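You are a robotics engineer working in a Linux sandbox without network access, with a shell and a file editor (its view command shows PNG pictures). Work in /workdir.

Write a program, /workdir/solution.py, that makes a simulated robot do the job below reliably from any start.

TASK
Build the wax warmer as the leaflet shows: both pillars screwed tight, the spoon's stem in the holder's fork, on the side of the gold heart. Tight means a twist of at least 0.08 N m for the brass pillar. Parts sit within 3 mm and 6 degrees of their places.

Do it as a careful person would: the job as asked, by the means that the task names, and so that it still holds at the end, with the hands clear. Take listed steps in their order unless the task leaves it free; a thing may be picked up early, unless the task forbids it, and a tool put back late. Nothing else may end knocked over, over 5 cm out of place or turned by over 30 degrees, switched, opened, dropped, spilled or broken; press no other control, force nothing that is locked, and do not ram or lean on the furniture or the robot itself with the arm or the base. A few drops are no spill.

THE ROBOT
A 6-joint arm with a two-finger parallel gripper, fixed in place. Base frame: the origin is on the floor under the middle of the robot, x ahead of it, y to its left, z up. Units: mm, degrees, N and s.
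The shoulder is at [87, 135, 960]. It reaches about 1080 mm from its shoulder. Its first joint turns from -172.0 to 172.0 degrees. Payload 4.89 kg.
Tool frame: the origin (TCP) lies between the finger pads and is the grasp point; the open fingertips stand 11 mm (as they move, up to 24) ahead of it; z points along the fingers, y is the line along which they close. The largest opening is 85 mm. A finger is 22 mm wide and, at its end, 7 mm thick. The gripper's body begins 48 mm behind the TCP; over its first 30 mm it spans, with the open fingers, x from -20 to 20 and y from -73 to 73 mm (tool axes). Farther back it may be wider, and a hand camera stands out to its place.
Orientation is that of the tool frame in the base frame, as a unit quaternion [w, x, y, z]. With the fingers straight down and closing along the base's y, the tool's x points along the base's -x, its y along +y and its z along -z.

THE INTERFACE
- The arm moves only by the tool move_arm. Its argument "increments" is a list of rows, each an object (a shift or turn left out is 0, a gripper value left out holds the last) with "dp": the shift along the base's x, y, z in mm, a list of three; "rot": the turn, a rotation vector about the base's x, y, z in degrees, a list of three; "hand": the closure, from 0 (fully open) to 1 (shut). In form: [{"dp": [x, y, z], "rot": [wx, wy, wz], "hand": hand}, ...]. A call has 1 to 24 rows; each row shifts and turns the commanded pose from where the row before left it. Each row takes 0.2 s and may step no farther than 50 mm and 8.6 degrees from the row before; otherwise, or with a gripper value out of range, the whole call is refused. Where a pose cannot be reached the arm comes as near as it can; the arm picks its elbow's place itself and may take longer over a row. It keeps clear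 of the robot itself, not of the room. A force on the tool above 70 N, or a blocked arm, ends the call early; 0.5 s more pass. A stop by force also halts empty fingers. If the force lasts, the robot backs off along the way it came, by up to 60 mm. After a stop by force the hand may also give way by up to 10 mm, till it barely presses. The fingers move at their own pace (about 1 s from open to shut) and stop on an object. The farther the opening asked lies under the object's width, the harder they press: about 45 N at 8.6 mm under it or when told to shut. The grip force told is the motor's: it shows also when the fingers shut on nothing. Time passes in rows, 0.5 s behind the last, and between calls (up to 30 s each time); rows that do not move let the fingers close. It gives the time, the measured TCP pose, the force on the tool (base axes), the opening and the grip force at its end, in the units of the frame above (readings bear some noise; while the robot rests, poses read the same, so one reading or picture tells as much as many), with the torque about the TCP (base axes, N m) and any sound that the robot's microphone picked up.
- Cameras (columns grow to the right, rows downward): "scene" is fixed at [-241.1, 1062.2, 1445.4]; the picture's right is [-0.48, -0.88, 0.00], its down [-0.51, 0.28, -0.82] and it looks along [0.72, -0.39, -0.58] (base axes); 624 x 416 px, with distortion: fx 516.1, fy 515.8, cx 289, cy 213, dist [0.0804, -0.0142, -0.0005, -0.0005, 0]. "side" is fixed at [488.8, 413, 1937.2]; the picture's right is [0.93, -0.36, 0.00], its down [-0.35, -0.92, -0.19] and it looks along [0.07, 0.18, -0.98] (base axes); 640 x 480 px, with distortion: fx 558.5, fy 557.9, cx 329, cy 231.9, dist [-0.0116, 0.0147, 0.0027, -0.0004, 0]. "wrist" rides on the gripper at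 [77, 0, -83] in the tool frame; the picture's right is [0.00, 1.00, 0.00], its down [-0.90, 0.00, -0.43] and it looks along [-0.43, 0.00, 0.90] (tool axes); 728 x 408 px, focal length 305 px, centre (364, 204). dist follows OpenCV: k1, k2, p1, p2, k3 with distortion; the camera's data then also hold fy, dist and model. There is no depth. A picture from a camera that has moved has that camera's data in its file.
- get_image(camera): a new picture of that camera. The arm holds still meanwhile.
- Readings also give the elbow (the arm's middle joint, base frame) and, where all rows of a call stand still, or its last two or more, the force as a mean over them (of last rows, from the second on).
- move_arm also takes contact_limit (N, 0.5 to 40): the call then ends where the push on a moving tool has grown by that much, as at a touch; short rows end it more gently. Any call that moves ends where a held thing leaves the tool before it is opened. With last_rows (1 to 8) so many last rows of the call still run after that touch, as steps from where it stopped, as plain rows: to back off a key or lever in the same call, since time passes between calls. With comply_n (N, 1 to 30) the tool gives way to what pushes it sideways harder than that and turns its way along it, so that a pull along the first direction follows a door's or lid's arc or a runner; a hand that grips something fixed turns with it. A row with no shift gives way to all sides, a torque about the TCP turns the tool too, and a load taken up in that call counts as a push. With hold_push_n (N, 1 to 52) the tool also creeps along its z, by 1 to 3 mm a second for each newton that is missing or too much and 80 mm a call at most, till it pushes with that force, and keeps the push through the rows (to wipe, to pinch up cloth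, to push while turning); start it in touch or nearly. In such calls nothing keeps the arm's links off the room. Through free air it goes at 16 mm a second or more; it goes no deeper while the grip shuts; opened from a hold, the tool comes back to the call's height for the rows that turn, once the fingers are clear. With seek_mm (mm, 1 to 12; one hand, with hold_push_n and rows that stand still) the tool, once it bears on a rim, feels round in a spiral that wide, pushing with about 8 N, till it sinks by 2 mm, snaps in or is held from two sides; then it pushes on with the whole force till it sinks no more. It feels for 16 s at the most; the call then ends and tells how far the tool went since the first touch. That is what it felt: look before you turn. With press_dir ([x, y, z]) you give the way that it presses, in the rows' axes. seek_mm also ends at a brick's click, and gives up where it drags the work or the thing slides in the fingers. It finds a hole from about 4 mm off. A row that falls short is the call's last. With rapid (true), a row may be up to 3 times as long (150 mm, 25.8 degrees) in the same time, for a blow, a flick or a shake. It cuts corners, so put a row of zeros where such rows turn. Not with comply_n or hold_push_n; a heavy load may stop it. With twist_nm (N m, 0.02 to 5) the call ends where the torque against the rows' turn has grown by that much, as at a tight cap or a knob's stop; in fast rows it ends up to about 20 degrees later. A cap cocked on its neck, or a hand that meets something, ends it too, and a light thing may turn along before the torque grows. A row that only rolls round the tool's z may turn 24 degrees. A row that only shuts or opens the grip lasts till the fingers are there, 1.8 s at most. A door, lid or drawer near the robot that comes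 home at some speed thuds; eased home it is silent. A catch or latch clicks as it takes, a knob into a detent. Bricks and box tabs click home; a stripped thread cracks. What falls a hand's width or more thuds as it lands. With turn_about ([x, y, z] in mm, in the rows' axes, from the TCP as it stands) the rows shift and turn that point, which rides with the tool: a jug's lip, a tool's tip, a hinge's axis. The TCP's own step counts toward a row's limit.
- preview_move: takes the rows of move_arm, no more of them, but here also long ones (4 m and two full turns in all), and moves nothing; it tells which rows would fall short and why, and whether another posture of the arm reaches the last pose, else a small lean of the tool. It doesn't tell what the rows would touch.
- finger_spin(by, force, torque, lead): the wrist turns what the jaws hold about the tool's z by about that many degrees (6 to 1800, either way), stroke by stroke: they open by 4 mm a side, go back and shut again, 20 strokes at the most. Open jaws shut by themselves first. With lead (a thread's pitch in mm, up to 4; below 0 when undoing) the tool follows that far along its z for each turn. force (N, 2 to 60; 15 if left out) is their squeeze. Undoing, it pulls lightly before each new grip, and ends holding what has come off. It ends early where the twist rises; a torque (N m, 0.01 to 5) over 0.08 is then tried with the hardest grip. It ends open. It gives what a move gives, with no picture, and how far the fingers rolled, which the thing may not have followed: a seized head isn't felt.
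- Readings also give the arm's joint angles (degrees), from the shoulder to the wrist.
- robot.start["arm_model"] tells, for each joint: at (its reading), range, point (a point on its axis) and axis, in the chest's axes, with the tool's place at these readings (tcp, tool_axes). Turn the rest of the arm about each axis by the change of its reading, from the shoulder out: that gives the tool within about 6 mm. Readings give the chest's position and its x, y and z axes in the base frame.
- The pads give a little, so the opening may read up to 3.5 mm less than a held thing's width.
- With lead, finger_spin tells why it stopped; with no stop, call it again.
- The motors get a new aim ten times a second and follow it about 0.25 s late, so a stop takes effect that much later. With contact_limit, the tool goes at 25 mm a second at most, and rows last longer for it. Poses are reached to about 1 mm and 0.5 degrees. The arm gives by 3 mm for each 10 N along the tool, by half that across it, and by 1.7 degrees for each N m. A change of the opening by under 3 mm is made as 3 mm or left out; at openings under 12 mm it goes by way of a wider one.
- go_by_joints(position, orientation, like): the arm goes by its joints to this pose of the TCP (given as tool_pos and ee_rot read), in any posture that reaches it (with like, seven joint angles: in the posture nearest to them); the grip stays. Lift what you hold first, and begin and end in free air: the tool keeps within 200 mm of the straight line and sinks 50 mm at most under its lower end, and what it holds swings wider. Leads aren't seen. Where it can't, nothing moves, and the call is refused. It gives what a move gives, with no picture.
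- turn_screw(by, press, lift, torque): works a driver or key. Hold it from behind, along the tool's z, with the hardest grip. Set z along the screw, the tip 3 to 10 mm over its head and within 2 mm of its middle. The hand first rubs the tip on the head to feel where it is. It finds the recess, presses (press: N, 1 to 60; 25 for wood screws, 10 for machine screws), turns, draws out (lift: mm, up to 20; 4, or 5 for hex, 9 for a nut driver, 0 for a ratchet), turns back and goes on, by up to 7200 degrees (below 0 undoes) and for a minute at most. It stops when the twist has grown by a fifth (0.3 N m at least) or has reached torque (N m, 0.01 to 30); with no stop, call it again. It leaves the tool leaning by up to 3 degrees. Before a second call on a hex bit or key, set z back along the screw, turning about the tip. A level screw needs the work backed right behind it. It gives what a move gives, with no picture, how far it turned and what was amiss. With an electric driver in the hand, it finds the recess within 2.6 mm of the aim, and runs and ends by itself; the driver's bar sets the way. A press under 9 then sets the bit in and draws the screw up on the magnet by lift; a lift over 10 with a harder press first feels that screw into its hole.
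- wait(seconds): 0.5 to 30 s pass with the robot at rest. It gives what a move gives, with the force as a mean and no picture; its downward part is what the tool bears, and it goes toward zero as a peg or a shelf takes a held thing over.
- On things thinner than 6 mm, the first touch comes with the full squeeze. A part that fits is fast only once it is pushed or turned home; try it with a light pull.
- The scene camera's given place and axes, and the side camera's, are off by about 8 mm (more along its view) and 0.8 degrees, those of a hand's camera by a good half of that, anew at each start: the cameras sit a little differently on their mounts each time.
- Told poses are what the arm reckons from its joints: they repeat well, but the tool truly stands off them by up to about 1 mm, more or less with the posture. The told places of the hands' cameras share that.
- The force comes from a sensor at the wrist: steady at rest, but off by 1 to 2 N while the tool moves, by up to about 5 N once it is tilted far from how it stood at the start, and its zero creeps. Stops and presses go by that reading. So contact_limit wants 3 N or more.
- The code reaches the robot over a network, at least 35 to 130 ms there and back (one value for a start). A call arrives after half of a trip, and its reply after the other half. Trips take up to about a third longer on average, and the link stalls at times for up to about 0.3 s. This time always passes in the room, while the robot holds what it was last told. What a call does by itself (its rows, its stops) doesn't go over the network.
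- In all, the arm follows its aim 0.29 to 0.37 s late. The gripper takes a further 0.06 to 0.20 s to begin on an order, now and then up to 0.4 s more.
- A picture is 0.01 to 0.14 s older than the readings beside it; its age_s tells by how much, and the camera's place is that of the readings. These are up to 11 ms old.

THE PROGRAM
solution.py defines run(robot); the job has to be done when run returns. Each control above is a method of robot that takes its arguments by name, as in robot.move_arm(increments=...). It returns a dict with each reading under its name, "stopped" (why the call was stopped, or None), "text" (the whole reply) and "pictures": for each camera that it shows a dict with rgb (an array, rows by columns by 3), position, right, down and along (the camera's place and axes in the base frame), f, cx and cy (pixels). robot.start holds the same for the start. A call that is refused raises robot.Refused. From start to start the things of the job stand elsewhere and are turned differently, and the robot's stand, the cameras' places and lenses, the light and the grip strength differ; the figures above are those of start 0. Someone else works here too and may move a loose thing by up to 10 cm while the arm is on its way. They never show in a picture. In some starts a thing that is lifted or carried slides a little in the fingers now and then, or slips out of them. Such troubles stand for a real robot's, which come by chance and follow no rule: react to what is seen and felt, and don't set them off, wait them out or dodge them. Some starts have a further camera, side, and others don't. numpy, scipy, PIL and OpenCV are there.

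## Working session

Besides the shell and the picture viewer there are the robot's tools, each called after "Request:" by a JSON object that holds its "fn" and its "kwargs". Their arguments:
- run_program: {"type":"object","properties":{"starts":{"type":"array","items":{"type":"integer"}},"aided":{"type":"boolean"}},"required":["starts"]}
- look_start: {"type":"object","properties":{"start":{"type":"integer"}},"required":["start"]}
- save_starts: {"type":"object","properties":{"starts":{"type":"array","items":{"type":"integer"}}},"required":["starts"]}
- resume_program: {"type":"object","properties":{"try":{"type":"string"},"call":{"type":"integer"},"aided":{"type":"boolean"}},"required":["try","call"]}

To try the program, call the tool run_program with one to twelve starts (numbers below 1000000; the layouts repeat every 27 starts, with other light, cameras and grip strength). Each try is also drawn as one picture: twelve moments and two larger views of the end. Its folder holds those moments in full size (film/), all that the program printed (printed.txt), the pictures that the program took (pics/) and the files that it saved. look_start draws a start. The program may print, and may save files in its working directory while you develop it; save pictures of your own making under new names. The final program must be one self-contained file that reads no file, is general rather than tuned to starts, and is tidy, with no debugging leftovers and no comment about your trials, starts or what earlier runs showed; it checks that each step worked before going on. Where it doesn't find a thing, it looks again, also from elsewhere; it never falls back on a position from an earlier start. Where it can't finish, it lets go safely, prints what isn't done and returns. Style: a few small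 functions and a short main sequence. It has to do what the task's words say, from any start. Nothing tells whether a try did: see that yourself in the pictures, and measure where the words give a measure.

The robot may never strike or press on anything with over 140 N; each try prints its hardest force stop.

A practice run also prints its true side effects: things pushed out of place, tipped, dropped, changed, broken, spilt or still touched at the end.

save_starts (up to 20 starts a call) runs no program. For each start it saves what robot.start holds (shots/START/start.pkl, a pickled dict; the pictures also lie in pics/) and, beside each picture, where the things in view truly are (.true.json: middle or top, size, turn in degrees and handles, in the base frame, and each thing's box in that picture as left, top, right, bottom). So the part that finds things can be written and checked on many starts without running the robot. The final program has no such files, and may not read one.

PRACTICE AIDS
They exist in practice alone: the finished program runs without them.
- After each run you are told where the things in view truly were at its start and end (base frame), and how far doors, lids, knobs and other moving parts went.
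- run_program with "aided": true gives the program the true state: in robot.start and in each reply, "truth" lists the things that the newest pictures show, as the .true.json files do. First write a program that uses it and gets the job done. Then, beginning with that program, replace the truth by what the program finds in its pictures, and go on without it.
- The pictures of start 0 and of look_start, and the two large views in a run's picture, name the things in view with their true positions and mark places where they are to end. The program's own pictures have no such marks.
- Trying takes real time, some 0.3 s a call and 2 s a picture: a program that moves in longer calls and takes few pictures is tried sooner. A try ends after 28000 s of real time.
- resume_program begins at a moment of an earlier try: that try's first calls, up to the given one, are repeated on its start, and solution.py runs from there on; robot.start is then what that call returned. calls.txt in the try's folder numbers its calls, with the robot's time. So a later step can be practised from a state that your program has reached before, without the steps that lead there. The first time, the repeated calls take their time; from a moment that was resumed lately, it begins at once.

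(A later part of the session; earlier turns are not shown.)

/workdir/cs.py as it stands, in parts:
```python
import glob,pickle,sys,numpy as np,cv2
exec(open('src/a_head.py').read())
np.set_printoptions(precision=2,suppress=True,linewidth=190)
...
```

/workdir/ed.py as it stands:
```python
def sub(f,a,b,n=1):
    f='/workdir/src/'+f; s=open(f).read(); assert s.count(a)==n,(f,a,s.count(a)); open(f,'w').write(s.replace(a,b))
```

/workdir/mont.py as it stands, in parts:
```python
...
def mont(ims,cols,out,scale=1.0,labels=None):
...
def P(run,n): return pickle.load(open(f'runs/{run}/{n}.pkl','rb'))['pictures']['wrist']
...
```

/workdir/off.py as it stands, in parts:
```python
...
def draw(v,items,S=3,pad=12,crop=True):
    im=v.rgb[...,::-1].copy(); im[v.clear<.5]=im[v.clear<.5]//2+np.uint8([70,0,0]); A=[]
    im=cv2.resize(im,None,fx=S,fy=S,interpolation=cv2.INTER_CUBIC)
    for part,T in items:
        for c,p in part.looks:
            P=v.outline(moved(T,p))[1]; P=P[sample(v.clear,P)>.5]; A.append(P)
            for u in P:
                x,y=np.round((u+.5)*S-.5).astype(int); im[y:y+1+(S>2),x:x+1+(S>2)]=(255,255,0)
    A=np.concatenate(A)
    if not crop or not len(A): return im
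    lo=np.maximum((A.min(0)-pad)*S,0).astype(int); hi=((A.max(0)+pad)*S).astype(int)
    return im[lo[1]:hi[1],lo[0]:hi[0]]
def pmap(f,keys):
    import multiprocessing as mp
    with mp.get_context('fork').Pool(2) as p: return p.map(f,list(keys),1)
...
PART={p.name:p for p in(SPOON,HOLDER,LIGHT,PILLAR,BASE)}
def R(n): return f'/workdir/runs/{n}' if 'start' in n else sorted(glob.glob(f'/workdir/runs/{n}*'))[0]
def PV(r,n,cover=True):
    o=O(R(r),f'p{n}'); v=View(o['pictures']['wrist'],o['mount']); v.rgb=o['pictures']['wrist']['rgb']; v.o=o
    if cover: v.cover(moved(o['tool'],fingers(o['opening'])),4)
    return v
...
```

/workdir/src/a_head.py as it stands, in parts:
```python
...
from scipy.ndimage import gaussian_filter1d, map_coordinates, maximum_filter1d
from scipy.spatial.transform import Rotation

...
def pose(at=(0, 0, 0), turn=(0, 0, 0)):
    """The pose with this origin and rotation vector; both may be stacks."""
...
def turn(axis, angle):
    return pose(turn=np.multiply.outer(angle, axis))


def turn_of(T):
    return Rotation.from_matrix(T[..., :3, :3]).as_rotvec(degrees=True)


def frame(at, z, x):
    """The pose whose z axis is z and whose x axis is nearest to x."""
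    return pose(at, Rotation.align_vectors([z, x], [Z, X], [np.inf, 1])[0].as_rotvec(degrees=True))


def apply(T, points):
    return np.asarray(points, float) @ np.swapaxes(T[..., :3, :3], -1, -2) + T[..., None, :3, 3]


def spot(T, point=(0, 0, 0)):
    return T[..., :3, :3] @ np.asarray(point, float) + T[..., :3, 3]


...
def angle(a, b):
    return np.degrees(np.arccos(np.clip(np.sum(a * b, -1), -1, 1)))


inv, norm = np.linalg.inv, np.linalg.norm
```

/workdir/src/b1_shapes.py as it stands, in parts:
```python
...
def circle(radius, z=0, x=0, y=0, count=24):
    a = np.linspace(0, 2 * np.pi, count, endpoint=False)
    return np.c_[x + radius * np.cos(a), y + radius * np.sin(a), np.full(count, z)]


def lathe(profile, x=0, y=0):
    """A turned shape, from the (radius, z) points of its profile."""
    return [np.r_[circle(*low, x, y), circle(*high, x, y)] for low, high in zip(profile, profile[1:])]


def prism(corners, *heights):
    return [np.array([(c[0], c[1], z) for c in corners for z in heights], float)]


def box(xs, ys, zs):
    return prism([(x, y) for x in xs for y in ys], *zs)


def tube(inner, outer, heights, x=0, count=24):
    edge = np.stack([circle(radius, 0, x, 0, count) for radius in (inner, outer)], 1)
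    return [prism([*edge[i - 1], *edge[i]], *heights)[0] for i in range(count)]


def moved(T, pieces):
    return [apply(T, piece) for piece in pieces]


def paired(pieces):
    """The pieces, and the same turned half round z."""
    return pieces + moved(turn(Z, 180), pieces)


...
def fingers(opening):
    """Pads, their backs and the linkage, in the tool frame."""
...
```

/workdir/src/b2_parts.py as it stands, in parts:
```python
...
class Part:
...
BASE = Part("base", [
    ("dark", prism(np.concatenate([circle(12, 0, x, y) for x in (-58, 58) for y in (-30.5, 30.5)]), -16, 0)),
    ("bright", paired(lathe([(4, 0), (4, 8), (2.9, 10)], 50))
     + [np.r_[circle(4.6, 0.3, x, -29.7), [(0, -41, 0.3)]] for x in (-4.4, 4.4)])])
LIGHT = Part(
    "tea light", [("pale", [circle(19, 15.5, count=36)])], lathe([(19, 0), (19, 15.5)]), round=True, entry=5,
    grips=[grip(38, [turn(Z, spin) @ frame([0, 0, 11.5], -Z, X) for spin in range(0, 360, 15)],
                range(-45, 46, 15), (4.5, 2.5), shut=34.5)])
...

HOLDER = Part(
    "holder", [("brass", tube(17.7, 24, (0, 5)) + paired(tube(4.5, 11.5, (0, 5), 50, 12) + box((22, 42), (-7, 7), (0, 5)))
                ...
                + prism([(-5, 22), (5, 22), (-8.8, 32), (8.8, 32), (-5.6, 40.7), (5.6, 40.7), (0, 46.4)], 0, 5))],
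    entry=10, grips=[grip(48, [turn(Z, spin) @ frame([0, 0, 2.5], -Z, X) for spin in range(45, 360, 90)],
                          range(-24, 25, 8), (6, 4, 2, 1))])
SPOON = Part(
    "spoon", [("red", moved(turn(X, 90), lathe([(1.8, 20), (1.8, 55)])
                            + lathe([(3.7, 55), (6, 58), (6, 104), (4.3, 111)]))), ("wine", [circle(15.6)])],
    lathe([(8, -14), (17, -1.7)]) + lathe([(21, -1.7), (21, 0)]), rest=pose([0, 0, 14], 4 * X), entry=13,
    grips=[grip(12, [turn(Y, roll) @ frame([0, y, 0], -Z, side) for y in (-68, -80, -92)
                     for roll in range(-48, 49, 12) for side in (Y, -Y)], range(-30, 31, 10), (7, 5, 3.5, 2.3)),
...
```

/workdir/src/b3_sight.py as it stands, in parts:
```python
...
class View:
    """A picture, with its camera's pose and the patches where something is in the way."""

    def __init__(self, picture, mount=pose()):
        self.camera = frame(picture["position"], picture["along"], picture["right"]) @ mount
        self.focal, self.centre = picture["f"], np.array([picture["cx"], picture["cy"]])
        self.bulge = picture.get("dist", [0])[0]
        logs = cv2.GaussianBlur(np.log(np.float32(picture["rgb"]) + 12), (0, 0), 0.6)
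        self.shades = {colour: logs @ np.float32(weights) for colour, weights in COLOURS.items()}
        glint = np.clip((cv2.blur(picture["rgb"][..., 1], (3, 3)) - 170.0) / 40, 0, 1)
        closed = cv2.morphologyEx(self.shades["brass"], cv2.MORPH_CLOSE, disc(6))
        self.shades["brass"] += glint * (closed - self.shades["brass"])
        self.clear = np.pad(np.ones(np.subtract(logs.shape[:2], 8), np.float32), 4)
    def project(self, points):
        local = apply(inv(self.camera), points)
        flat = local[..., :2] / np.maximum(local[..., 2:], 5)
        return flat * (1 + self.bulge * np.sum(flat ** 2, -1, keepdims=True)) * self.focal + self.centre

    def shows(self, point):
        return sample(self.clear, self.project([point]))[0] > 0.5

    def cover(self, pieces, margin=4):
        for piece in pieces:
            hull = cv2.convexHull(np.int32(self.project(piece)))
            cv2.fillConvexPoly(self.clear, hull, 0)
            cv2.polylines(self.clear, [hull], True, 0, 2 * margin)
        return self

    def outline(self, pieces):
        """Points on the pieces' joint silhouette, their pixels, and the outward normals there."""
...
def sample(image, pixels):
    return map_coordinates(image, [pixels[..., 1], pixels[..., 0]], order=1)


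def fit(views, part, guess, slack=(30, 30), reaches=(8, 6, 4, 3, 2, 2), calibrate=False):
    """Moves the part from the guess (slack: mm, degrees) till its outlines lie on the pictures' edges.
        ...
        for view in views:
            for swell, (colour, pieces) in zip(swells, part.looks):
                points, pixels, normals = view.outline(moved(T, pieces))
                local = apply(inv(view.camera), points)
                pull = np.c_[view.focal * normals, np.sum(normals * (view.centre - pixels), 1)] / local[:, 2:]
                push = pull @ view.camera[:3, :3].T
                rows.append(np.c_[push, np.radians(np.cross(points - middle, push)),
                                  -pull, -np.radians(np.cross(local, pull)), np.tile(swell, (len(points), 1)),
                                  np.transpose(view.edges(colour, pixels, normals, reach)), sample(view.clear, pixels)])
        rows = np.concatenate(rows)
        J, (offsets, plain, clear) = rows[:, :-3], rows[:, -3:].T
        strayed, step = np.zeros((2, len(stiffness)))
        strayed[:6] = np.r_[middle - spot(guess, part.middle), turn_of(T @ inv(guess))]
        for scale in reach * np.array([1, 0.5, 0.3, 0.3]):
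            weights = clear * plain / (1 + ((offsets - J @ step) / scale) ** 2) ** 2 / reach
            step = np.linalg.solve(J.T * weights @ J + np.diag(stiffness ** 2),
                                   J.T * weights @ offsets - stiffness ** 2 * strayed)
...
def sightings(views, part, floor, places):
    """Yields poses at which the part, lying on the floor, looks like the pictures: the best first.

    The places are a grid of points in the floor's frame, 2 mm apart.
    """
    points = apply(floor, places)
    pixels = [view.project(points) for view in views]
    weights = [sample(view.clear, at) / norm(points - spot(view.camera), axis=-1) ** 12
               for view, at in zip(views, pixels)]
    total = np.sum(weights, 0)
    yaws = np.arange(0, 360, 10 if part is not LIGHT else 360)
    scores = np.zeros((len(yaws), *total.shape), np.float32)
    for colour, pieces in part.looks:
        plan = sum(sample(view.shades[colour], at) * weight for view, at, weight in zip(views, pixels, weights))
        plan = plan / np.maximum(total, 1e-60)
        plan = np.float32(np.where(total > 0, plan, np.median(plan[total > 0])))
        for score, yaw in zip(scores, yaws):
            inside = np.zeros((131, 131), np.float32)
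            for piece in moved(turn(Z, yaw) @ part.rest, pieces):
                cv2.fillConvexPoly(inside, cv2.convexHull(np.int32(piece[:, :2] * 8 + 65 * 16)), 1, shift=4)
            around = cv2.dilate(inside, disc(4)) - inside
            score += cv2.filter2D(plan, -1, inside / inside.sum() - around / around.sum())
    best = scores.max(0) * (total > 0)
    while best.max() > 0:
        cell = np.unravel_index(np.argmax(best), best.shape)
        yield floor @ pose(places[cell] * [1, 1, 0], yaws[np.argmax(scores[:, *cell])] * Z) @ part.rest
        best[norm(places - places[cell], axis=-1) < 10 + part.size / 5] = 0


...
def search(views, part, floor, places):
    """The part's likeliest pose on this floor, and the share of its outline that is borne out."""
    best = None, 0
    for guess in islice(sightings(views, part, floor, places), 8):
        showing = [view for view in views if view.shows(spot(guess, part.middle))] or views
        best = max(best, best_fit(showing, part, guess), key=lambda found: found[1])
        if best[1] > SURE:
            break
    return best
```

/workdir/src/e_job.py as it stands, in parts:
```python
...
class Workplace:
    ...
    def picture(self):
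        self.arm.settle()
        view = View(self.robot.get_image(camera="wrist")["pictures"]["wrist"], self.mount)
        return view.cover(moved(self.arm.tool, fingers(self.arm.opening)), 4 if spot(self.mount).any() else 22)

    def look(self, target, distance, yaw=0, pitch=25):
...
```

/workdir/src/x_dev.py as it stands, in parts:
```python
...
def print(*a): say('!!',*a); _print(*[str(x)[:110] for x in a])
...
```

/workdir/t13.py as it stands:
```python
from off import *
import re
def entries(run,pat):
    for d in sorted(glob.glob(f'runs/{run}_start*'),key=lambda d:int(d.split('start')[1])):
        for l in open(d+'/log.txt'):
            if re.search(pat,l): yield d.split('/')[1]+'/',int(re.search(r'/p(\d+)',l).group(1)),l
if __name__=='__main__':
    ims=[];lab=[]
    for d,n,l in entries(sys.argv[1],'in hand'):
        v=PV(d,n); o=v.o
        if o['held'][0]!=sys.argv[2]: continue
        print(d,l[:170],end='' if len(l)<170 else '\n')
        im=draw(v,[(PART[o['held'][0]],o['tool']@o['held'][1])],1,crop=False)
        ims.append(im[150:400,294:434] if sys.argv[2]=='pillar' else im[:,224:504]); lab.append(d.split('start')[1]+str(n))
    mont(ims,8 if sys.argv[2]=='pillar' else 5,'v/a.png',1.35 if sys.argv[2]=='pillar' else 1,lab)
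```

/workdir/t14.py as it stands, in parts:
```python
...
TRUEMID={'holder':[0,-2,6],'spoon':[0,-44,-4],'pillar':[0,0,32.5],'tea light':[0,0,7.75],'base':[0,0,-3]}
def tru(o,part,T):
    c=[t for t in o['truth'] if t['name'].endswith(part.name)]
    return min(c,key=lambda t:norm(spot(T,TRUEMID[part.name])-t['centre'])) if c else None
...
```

View /workdir/v/a.png

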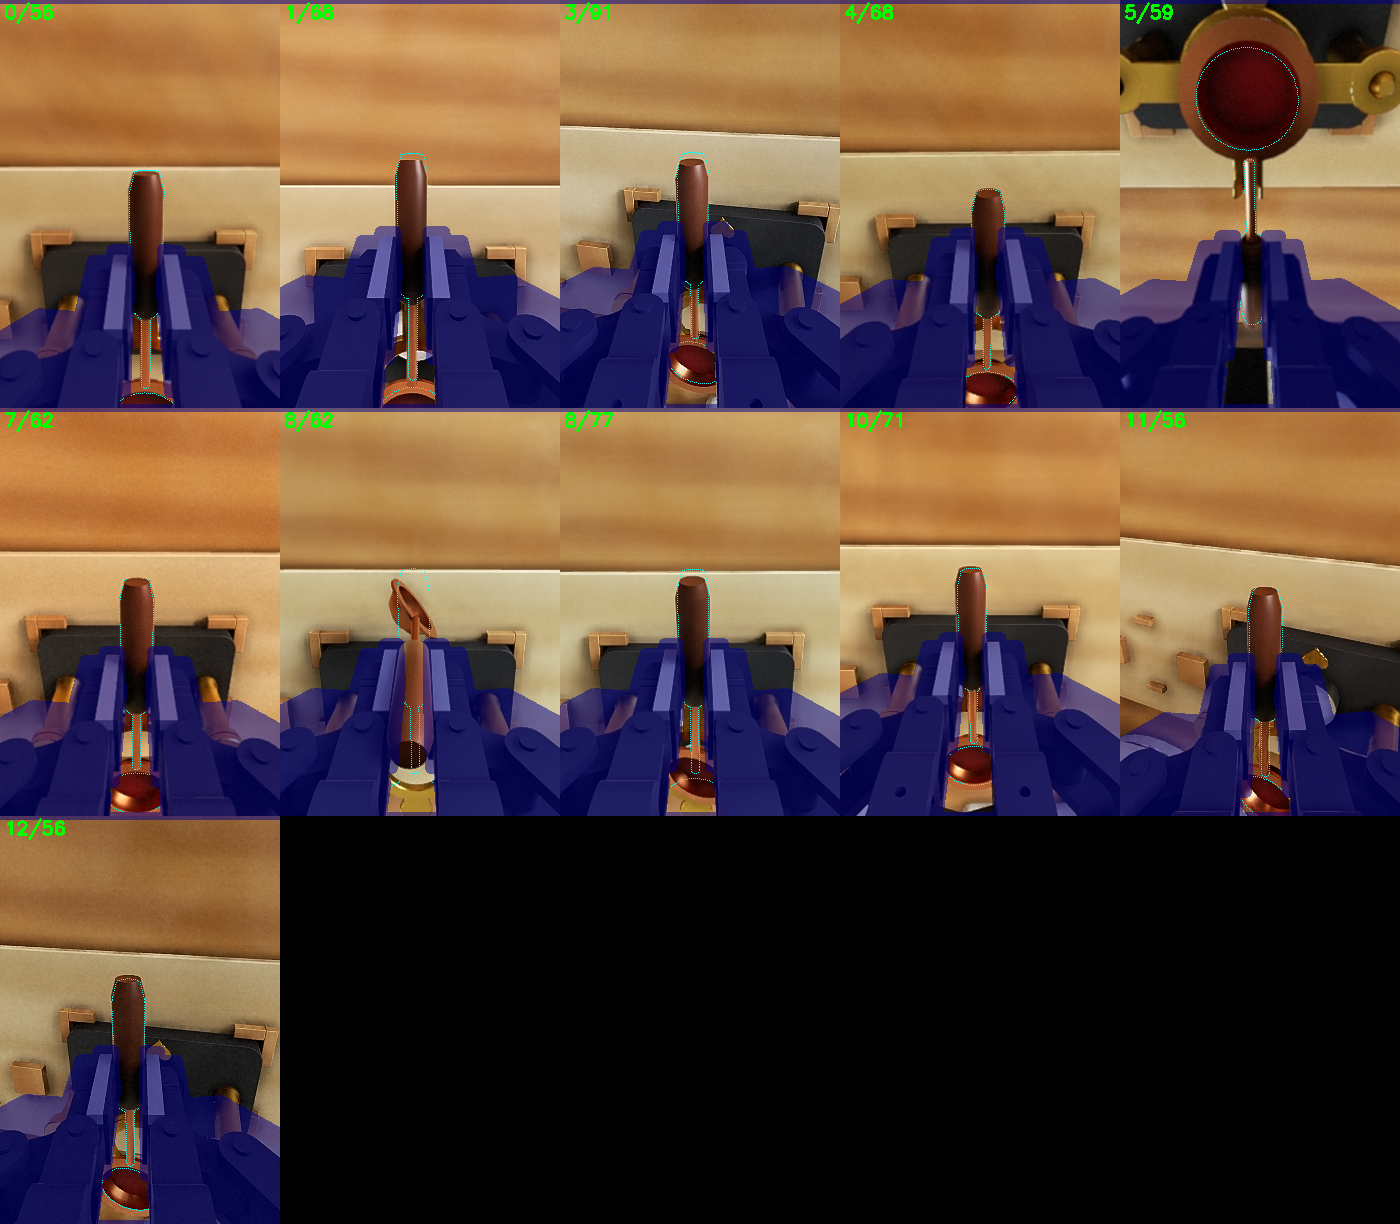

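```bash
cd /workdir
python3 - <<'E'
from ed import sub
sub('a_head.py','from scipy.spatial.transform','from scipy.spatial import ConvexHull\nfrom scipy.spatial.transform')
sub('b3_sight.py','''    """A picture, with its camera's pose and the patches where something is in the way."""

    def __init__(self, picture, mount=pose()):
''','''    """A picture, with its camera's pose and what is in the way: the fingers (with a margin in mm), and patches."""

    def __init__(self, picture, mount=pose(), fingers=(), margin=1):
        self.fingers = [ConvexHull(piece).equations - [0, 0, 0, margin] for piece in fingers]
''')
sub('b3_sight.py','''    def shows(self, point):
        return sample(self.clear, self.project([point]))[0] > 0.5
''','''    def shows(self, points):
        shown = sample(self.clear, self.project(points)) > 0.5
        for faces in self.fingers:
            near, far = (at @ faces[:, :3].T + faces[:, 3] for at in (spot(self.camera), points))
            crossing = near / (near - far)
            shown &= np.where(far < near, crossing, 0).max(-1) > np.where(far < near, 1, crossing).min(-1)
        return shown
''')
sub('b3_sight.py','reach)), sample(view.clear, pixels)])','reach)), view.shows(points)])')
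sub('b3_sight.py','''    weights = [sample(view.clear, at) / norm(points - spot(view.camera), axis=-1) ** 12
               for view, at in zip(views, pixels)]
''','''    weights = [view.shows(points) / norm(points - spot(view.camera), axis=-1) ** 12 for view in views]
''')
sub('b3_sight.py','view.shows(spot(guess, part.middle))]','view.shows(apply(guess, [part.middle]))[0]]')
sub('b2_parts.py','[circle(19, 15.5, count=36)])], lathe([(19, 0), (19, 15.5)])','[circle(19, 16, count=36)])], lathe([(19, 0), (19, 16)])')
s=open('/workdir/src/b2_parts.py').read()
a=s.index('HOLDER = Part('); b=s.index('    entry=10, grips')
s=s[:a]+'''PLATE = (tube(17.7, 24, [0]) + paired(tube(4.5, 11.5, [0], 50, 12) + box((22, 42), (-7, 7), [0]))
         + box((-6.3, 6.3), (-46.5, -22), [0])
         + prism([(-5, 22), (5, 22), (-8.8, 32), (8.8, 32), (-5.6, 40.7), (5.6, 40.7), (0, 46.4)], 0))
HOLDER = Part(
    "holder", [("brass", moved(pose(5 * Z), PLATE))],
    PLATE + moved(pose([0, -43.7, 0]), paired(box((3, 6.3), (-2.8, 2.8), (0, 12)))),
'''+s[b:]
open('/workdir/src/b2_parts.py','w').write(s)
sub('e_job.py','''        view = View(self.robot.get_image(camera="wrist")["pictures"]["wrist"], self.mount)
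        return view.cover(moved(self.arm.tool, fingers(self.arm.opening)), 4 if spot(self.mount).any() else 22)
''','''        return View(self.robot.get_image(camera="wrist")["pictures"]["wrist"], self.mount,
                    moved(self.arm.tool, fingers(self.arm.opening)), 1 if spot(self.mount).any() else 7)
''')
s=open('/workdir/off.py').read()
s=s.replace('''v=View(o['pictures']['wrist'],o['mount']); v.rgb=o['pictures']['wrist']['rgb']; v.o=o
    if cover: v.cover(moved(o['tool'],fingers(o['opening'])),4)''','''M=o['mount'] if mount is None else mount; v=View(o['pictures']['wrist'],M,moved(o['tool'],fingers(o['opening'])),1 if spot(M).any() else 7); v.rgb=o['pictures']['wrist']['rgb']; v.o=o''').replace('def PV(r,n,cover=True)','def PV(r,n,mount=None)')
s=s.replace("P=v.outline(moved(T,p))[1]; P=P[sample(v.clear,P)>.5]","W,P,_=v.outline(moved(T,p)); P=P[v.shows(W)]")
open('/workdir/off.py','w').write(s)
E
cat > t15.py <<'E'
from t14 import *
import functools
@functools.cache
def recal(d,level):
    n=[n for dd,n,l in entries(d[:3],r'\] base 0') if dd==d][0]
    vs=[PV(d,k) for k in range(n-7,n+1)]; c0=vs[0].camera; B=PV(d,n+1).o['base']
    if level: B,q=fit(vs,BASE,B,(30,30),(12,10,8,6,4,3),True); B,q=fit(vs,BASE,frame(spot(B),Z,B[:3,0]),(30,.003),(3,2,2,2),True)
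    else: B,q=fit(vs,BASE,B,reaches=(12,10,8,6,4,3,2,2,2),calibrate=True)
    return frame(spot(B),Z,B[:3,0]),inv(c0)@vs[0].camera
def one(level):
    out=''; D=sorted({d for d,n,l in entries('019','base 0')}); A=np.array([np.r_[spot(recal(d,level)[1]),turn_of(recal(d,level)[1]),spot(recal(d,level)[0])[2]] for d in D]); out+=f'level {level} mount {A.mean(0)} {A.std(0)}\n'
    E={}
    for d,n,l in entries('019','in hand'):
        B,M=recal(d,level); v=PV(d,n,M); o=v.o; part=PART[o['held'][0]]; T0=o['tool']@o['held'][1]
        T,q=fit([v],part,T0,(3,3)); t=tru(o,part,T)
        if q>.5 and t: 
            e=spot(T,TRUEMID[part.name])-t['centre']; x=o['tool'][:3,0]*[1,1,0]; x/=norm(x)
            E.setdefault(part.name,[]).append([e@x,e@np.cross(Z,x),e[2]-(B[2,3]-775),angle(T[:3,2],Z)-t['tilt'],q])
    for k,A in E.items(): out+=f'  in hand {k:10s} n{len(A)} {np.mean(A,0)} {np.std(A,0)}\n'
    return out
if __name__=='__main__': print(*pmap(one,[0,1]))
E
time python3 t15.py
```

```text
level 0 mount [  1.42  -1.07  -0.28  -0.32   0.15   0.07 775.85] [2.38 2.37 4.7  0.25 0.28 0.19 0.44]
  in hand tea light  n14 [-0.27  0.22  0.01 -0.45  0.88] [1.28 0.58 0.96 0.76 0.09]
  in hand pillar     n23 [-0.43  0.1   0.3   0.13  0.83] [0.98 0.62 0.72 1.17 0.07]
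  in hand holder     n17 [ 0.39  0.16 -0.32  0.01  0.7 ] [0.52 0.52 0.77 0.82 0.07]
  in hand spoon      n10 [-1.77  0.35 -0.69 -2.03  0.69] [1.44 0.66 0.83 6.27 0.05]
 level 1 mount [  1.41  -1.17  -0.22  -0.34   0.15   0.08 775.78] [2.38 2.39 4.68 0.26 0.28 0.18 0.43]
  in hand tea light  n14 [-0.23  0.23  0.   -0.43  0.88] [1.32 0.58 0.98 0.75 0.08]
  in hand pillar     n23 [-0.35  0.15  0.34  0.26  0.83] [0.96 0.7  0.69 0.86 0.06]
  in hand holder     n17 [ 0.44  0.17 -0.28 -0.01  0.71] [0.51 0.52 0.73 0.89 0.06]
  in hand spoon      n10 [-1.74  0.2  -0.81 -2.17  0.7 ] [1.43 0.83 0.8  6.17 0.05]

real	0m7.210s
user	0m12.616s
sys	0m0.720s
```

```bash
cd /workdir; cat > t16.py <<'E'
from t14 import *
def inhand(name,variants,slacks,verbose=False,runs=('019',)):
    C=[(d,n,PV(d,n)) for r in runs for d,n,l in entries(r,'in hand')]; C=[c for c in C if c[2].o['held'][0]==name]
    for (label,part),slack in product(variants.items(),slacks):
        A=[]
        for d,n,v in C:
            o=v.o; T0=o['tool']@o['held'][1]; T,q=fit([v],part,T0,slack); t=tru(o,part,T)
            if q>.5 and t:
                e=spot(T,TRUEMID[part.name])-t['centre']; x=o['tool'][:3,0]*[1,1,0]; x/=norm(x)
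                A.append([e@x,e@np.cross(Z,x),e[2]-(o['base'][2,3]-775),angle(T[:3,2],Z)-t['tilt'],q])
                if verbose: print(d,n,np.array(A[-1]),spot(inv(o['tool'])@T)-spot(o['held'][1]))
        print(f'{name} {label} {slack} n{len(A)} {np.mean(A,0)} {np.std(A,0)}',flush=True)
def spoon(end,start=55,r=15.6,z=0):
    return Part('spoon',[("red", moved(turn(X, 90), lathe([(1.8, 20), (1.8, start)])+ lathe([(3.7, start), (6, start+3), (6, end-7), (4.3, end)]))), ("wine", [circle(r,z)])])
if __name__=='__main__':
    inhand('tea light',{'now':LIGHT},[(.1,.1),(.3,1),(1,1)]); inhand('tea light',{'now':LIGHT},[(3,3)],True)
    inhand('spoon',{e:spoon(e) for e in (111,110,109)},[(.3,.5),(1,2)])
    ims=[]
    for d,n in (('019_start0',57),('019_start0',58),('019_start12',57),('019_start12',58)):
        v=PV(d,n); ims.append(draw(v,[(SPOON,v.o['base']@pose([0,0,61.7]))],3,8))
    mont(ims,2,'v/a.png')
E
python3 t16.py
```

```text
tea light now (0.1, 0.1) n6 [-0.3  -0.02  0.   -2.45  0.66] [0.8  0.56 0.77 1.46 0.13]
tea light now (0.3, 1) n13 [ 0.21  0.1   0.36 -1.76  0.83] [1.01 0.51 0.76 1.63 0.13]
tea light now (1, 1) n14 [ 0.16  0.2   0.48 -1.88  0.84] [1.08 0.6  0.85 1.42 0.11]
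019_start0/ 16 [-0.28  0.2  -0.08  1.37  0.94] [ 0.09 -0.09  0.84]
019_start1/ 16 [ 0.47 -0.12 -0.51 -0.    0.97] [-1.12 -0.33  0.27]
019_start3/ 16 [-0.36  1.05 -0.59 -1.27  0.84] [-0.03 -0.03  1.82]
019_start3/ 20 [-1.65 -0.17 -0.22 -1.06  0.77] [-2.76 -1.28 -0.6 ]
019_start3/ 24 [-2.68  0.69 -1.61 -0.11  0.66] [-1.18 -0.74  2.25]
019_start4/ 16 [-1.41  0.6  -0.54 -2.02  0.97] [-1.   -0.84  0.48]
019_start5/ 19 [ 2.23 -0.73  1.53 -0.06  0.82] [ 2.41  0.35 -0.95]
019_start6/ 16 [ 1.23  0.42  1.25 -0.23  0.88] [-0.84 -0.96  0.26]
019_start7/ 16 [ 0.71  0.4   0.66 -0.31  0.88] [-1.    0.09 -0.99]
019_start8/ 16 [-1.54  0.04 -1.18 -0.98  0.9 ] [-0.63 -0.2   0.33]
019_start9/ 16 [-0.48  1.09 -0.36  0.09  0.92] [-1.3  -0.82  0.23]
019_start10/ 22 [ 0.39  0.22  1.22 -0.58  0.92] [-2.04 -0.77 -1.47]
019_start11/ 16 [-1.26 -1.05 -0.79 -0.45  0.96] [-0.3  -0.21 -0.19]
019_start12/ 16 [ 0.81  0.35  1.11 -0.53  0.96] [-0.6  -0.41  1.22]
tea light now (3, 3) n14 [-0.27  0.21 -0.01 -0.44  0.88] [1.29 0.58 0.96 0.75 0.09]
spoon 111 (0.3, 0.5) n8 [-0.57 -0.05  0.07 -1.02  0.67] [1.13 0.52 0.97 1.35 0.04]
spoon 111 (1, 2) n9 [-0.89  0.13  0.05 -0.45  0.7 ] [1.01 0.56 0.63 1.34 0.04]
spoon 110 (0.3, 0.5) n9 [-0.65  0.13  0.55 -3.32  0.63] [1.26 0.66 1.65 6.6  0.05]
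spoon 110 (1, 2) n10 [-0.62  0.07  0.38 -2.27  0.69] [1.31 0.72 1.42 6.2  0.07]
spoon 109 (0.3, 0.5) n10 [-0.5   0.15  0.53 -2.95  0.61] [1.33 0.63 1.58 6.37 0.06]
spoon 109 (1, 2) n10 [-0.07  0.1   0.41 -1.76  0.7 ] [1.33 0.76 1.43 6.54 0.05]
```

View /workdir/v/a.png

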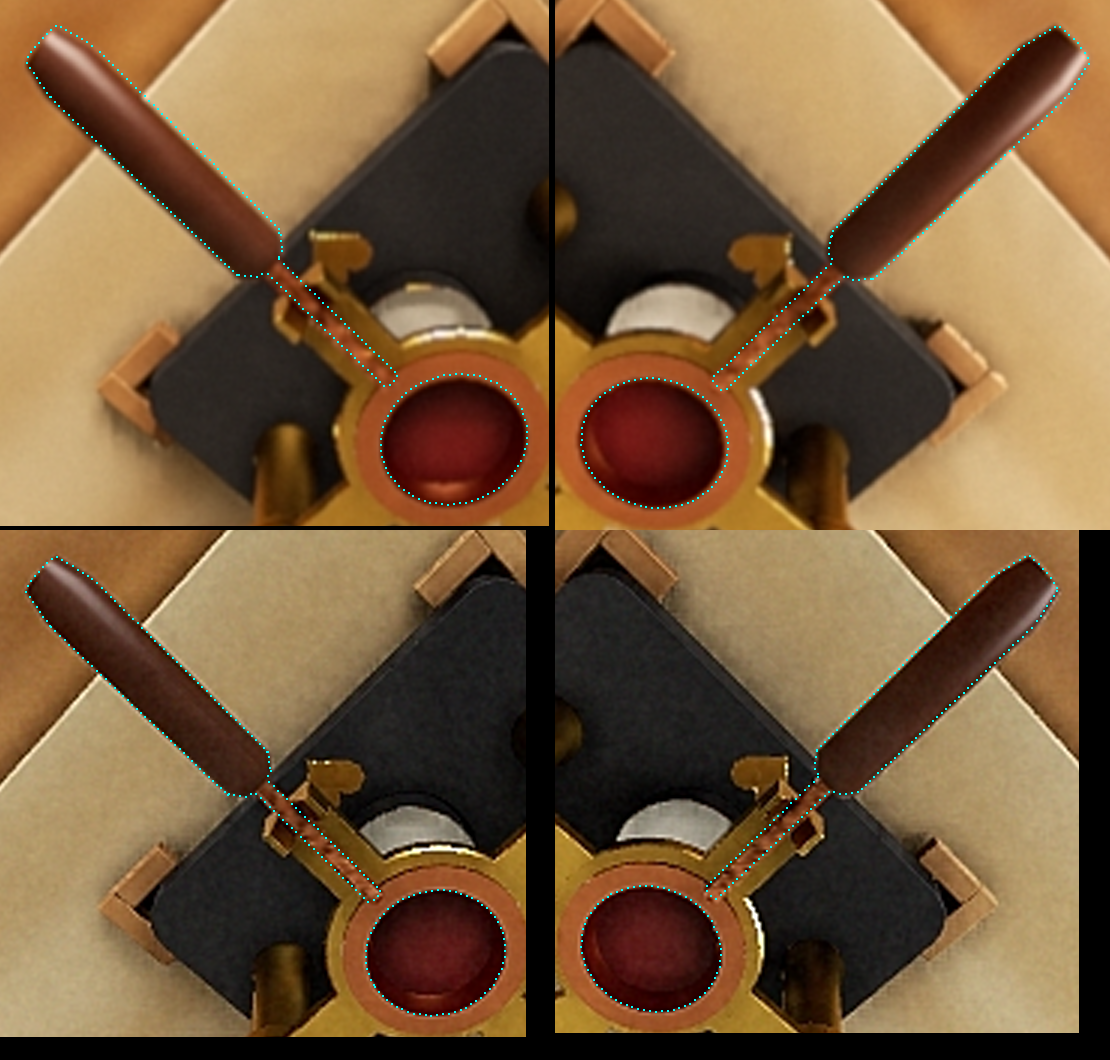

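```bash
cd /workdir && ls && cat build.sh && wc -l src/*.py
```

```text
build.sh
cal.pkl
coarse.pkl
crop.py
cs.py
ed.py
fine.pkl
ft.py
g1.py
g2.py
g3.py
g4.py
geo.py
gt.pkl
lib_explore.py
mont.py
off.py
pics
runs
shots
solution.py
src
start0
t1.py
t10.py
t11.py
t12.py
t13.py
t14.py
t15.py
t16.py
t2.py
t3.py
t4.py
t5.out
t5.py
t6.py
t7.py
t8.py
t9.py
v
#!/bin/bash
# ./build.sh [final]
cd /workdir
if [ "$1" = final ]; then cat src/[a-e]*.py | grep -v '#dev$' > solution.py; else cat src/[a-e]*.py > solution.py; echo >> solution.py; cat src/x_dev.py >> solution.py; fi
python3 -c "exec(open('solution.py').read())" && wc -l solution.py
   60 src/a_head.py
   47 src/b1_shapes.py
   83 src/b2_parts.py
  176 src/b3_sight.py
  104 src/c_arm.py
   85 src/d_room.py
  272 src/e_job.py
   37 src/x_dev.py
  864 total
```

```bash
cd /workdir && cat src/a_head.py src/b1_shapes.py src/b2_parts.py
```

```text
from collections import namedtuple
from dataclasses import dataclass, field
from itertools import islice, product

import cv2
import numpy as np
from scipy.ndimage import gaussian_filter1d, map_coordinates, maximum_filter1d
from scipy.spatial import ConvexHull
from scipy.spatial.transform import Rotation

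X, Y, Z = np.eye(3)


class Trouble(Exception):
    """A step did not go as it should have."""


# ---------------------------------------------------------------- poses (4 x 4, mm and degrees)

def pose(at=(0, 0, 0), turn=(0, 0, 0)):
    """The pose with this origin and rotation vector; both may be stacks."""
    turn = np.asarray(turn, float)
    T = np.tile(np.eye(4), turn.shape[:-1] + (1, 1))
    T[..., :3, :3] = Rotation.from_rotvec(turn, degrees=True).as_matrix()
    T[..., :3, 3] = at
    return T


def turn(axis, angle):
    return pose(turn=np.multiply.outer(angle, axis))


def turn_of(T):
    return Rotation.from_matrix(T[..., :3, :3]).as_rotvec(degrees=True)


def frame(at, z, x):
    """The pose whose z axis is z and whose x axis is nearest to x."""
    return pose(at, Rotation.align_vectors([z, x], [Z, X], [np.inf, 1])[0].as_rotvec(degrees=True))


def apply(T, points):
    return np.asarray(points, float) @ np.swapaxes(T[..., :3, :3], -1, -2) + T[..., None, :3, 3]


def spot(T, point=(0, 0, 0)):
    return T[..., :3, :3] @ np.asarray(point, float) + T[..., :3, 3]


def raised(T, height):
    return pose(height * Z) @ T


def angle(a, b):
    return np.degrees(np.arccos(np.clip(np.sum(a * b, -1), -1, 1)))


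inv, norm = np.linalg.inv, np.linalg.norm


# ---------------------------------------------------------------- shapes, as lists of convex pieces

def circle(radius, z=0, x=0, y=0, count=24):
    a = np.linspace(0, 2 * np.pi, count, endpoint=False)
    return np.c_[x + radius * np.cos(a), y + radius * np.sin(a), np.full(count, z)]


def lathe(profile, x=0, y=0):
    """A turned shape, from the (radius, z) points of its profile."""
    return [np.r_[circle(*low, x, y), circle(*high, x, y)] for low, high in zip(profile, profile[1:])]


def prism(corners, *heights):
    return [np.array([(c[0], c[1], z) for c in corners for z in heights], float)]


def box(xs, ys, zs):
    return prism([(x, y) for x in xs for y in ys], *zs)


def tube(inner, outer, heights, x=0, count=24):
    edge = np.stack([circle(radius, 0, x, 0, count) for radius in (inner, outer)], 1)
    return [prism([*edge[i - 1], *edge[i]], *heights)[0] for i in range(count)]


def moved(T, pieces):
    return [apply(T, piece) for piece in pieces]


def paired(pieces):
    """The pieces, and the same turned half round z."""
    return pieces + moved(turn(Z, 180), pieces)


def fingertip(opening):
    """How far the fingertips stand ahead of the TCP."""
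    return np.sqrt(57.15 ** 2 - (opening / 2 - 5.5) ** 2) - 32.9


def fingers(opening):
    """Pads, their backs and the linkage, in the tool frame."""
    y, z = opening / 2, fingertip(opening)
    knuckles = [(x, *yz) for x in (-19, 19) for yz in ((y + 3, z - 42), (y + 22, z - 40), (73, -62), (10, -70))]
    return paired(box((-11, 11), (y, y + 7), (z - 38, z)) + box((-11, 11), (y, y + 13.5), (z - 42, z - 7))
                  + [np.array(knuckles)])


# ---------------------------------------------------------------- the parts and the workplace

Grip = namedtuple("Grip", "tools worth width shut")


def grip(width, holds, pitches, depths, shut=0, worth=0):
    """Ways to hold a part where it is this wide, as tool poses in its frame, and what each is worth.

    A hold is a frame midway between the pads, with z along the fingers and y across them; the first lies best.
    The fingers lean about y by a pitch, their tips reach past the hold by a depth, and they close to shut.
    """
    hold, pitch, depth = map(np.array, zip(*product(holds, pitches, depths)))
    tools = hold @ turn(Y, pitch) @ pose(np.outer(depth - fingertip(width), Z), np.zeros((len(depth), 3)))
    return Grip(tools, worth + 3.5 * np.sqrt(depth) - 0.15 * norm(spot(hold) - spot(holds[0]), axis=1), width, shut)


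@dataclass(eq=False)
class Part:
    name: str
    looks: list  # (colour, pieces): outlines that show against their surroundings
    hidden: list = field(default_factory=list)  # pieces that take room but show no sure outline
    rest: np.ndarray = field(default_factory=pose)  # how it lies on a flat top
    round: bool = False  # alike all round its z axis
    entry: float = 0  # how far above its place it may first touch
    grips: list = ()

    def __post_init__(self):
        self.pieces = [piece for _, pieces in self.looks for piece in pieces] + self.hidden
        self.corners = np.concatenate(self.pieces)
        self.middle = (self.corners.min(0) + self.corners.max(0)) / 2
        self.size = np.ptp(self.corners, axis=0).max()


BASE = Part("base", [
    ("dark", prism(np.concatenate([circle(12, 0, x, y) for x in (-58, 58) for y in (-30.5, 30.5)]), -16, 0)),
    ("bright", paired(lathe([(4, 0), (4, 8), (2.9, 10)], 50))
     + [np.r_[circle(4.6, 0.3, x, -29.7), [(0, -41, 0.3)]] for x in (-4.4, 4.4)])])

LIGHT = Part(
    "tea light", [("pale", [circle(19, 16, count=36)])], lathe([(19, 0), (19, 16)]), round=True, entry=5,
    grips=[grip(38, [turn(Z, spin) @ frame([0, 0, 11.5], -Z, X) for spin in range(0, 360, 15)],
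                range(-45, 46, 15), (4.5, 2.5), shut=34.5)])

PILLAR = Part(
    "pillar", [("brass", lathe([(9.3, 0), (9.3, 2.2), (7.5, 5.5), (7.5, 49), (11.4, 52.5), (11.4, 55)])
                + lathe([(3.75, 55), (3.75, 63.3), (2.6, 65)]))], rest=pose([-32, 0, 9.3], 87.7 * Y), round=True,
    entry=5, grips=[grip(width, [turn(Z, roll) @ frame([0, 0, z], X, side) for z in heights
                                 for roll in range(-42, 43, 7) for side in (Z, -Z)],
                         range(-40, 41, 10), (7.5, 6, 4.5, 3), worth=worth)
                    for width, heights, worth in ((15, (27, 21, 34, 15, 40), 0), (22.8, (53,), -7))])

PLATE = (tube(17.7, 24, [0]) + paired(tube(4.5, 11.5, [0], 50, 12) + box((22, 42), (-7, 7), [0]))
         + box((-6.3, 6.3), (-46.5, -22), [0])
         + prism([(-5, 22), (5, 22), (-8.8, 32), (8.8, 32), (-5.6, 40.7), (5.6, 40.7), (0, 46.4)], 0))
HOLDER = Part(
    "holder", [("brass", moved(pose(5 * Z), PLATE))],
    PLATE + moved(pose([0, -43.7, 0]), paired(box((3, 6.3), (-2.8, 2.8), (0, 12)))),
    entry=10, grips=[grip(48, [turn(Z, spin) @ frame([0, 0, 2.5], -Z, X) for spin in range(45, 360, 90)],
                          range(-24, 25, 8), (6, 4, 2, 1))])

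SPOON = Part(
    "spoon", [("red", moved(turn(X, 90), lathe([(1.8, 20), (1.8, 55)])
                            + lathe([(3.7, 55), (6, 58), (6, 104), (4.3, 111)]))), ("wine", [circle(15.6)])],
    lathe([(8, -14), (17, -1.7)]) + lathe([(21, -1.7), (21, 0)]), rest=pose([0, 0, 14], 4 * X), entry=13,
    grips=[grip(12, [turn(Y, roll) @ frame([0, y, 0], -Z, side) for y in (-68, -80, -92)
                     for roll in range(-48, 49, 12) for side in (Y, -Y)], range(-30, 31, 10), (7, 5, 3.5, 2.3)),
           grip(42, [turn(Z, spin) @ frame([0, 0, -0.8], -Z, side) for spin in range(-45, 46, 15) for side in (Y, -Y)],
                range(-40, 41, 10), (6, 4, 2.5), worth=-5)])

# The workplace, from the middle of the base's top: x along the studs, y away from the robot.
DESK, BOARD = -25, -16
BASE_HEIGHT = 775  # roughly, above the floor
STANDS = (box((-300, 300), (-95, 95), (DESK, BOARD))
          + paired(box((52, 79), (22, 51), (BOARD, -6)) + box((52, 79), (-51, -22), (BOARD, -6)))
          + moved(pose([165, 19, 0]), paired(box((35, 65), (-15, 16), (BOARD, -8))
                                             + box((-10, 10), (33, 44), (BOARD, -8))))
          + lathe([(24, BOARD), (24, 2)], 266, 55) + box((250, 282), (9, 18), (BOARD, 2))
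          + lathe([(3, BOARD), (3, -8)], -220, 8) + lathe([(3, BOARD), (3, -8)], -151, 42))
BACKDROP = ([box((-610, -178), (y, 500), (DESK, 1.45 * (y - 103) + DESK + 10))[0] for y in range(105, 290, 7)]
            + box((-180, 700), (195, 500), (DESK, 45)) + lathe([(127, DESK), (127, 105)], 185, 280)
            + lathe([(55, DESK), (55, 135)], 385, 276))
```

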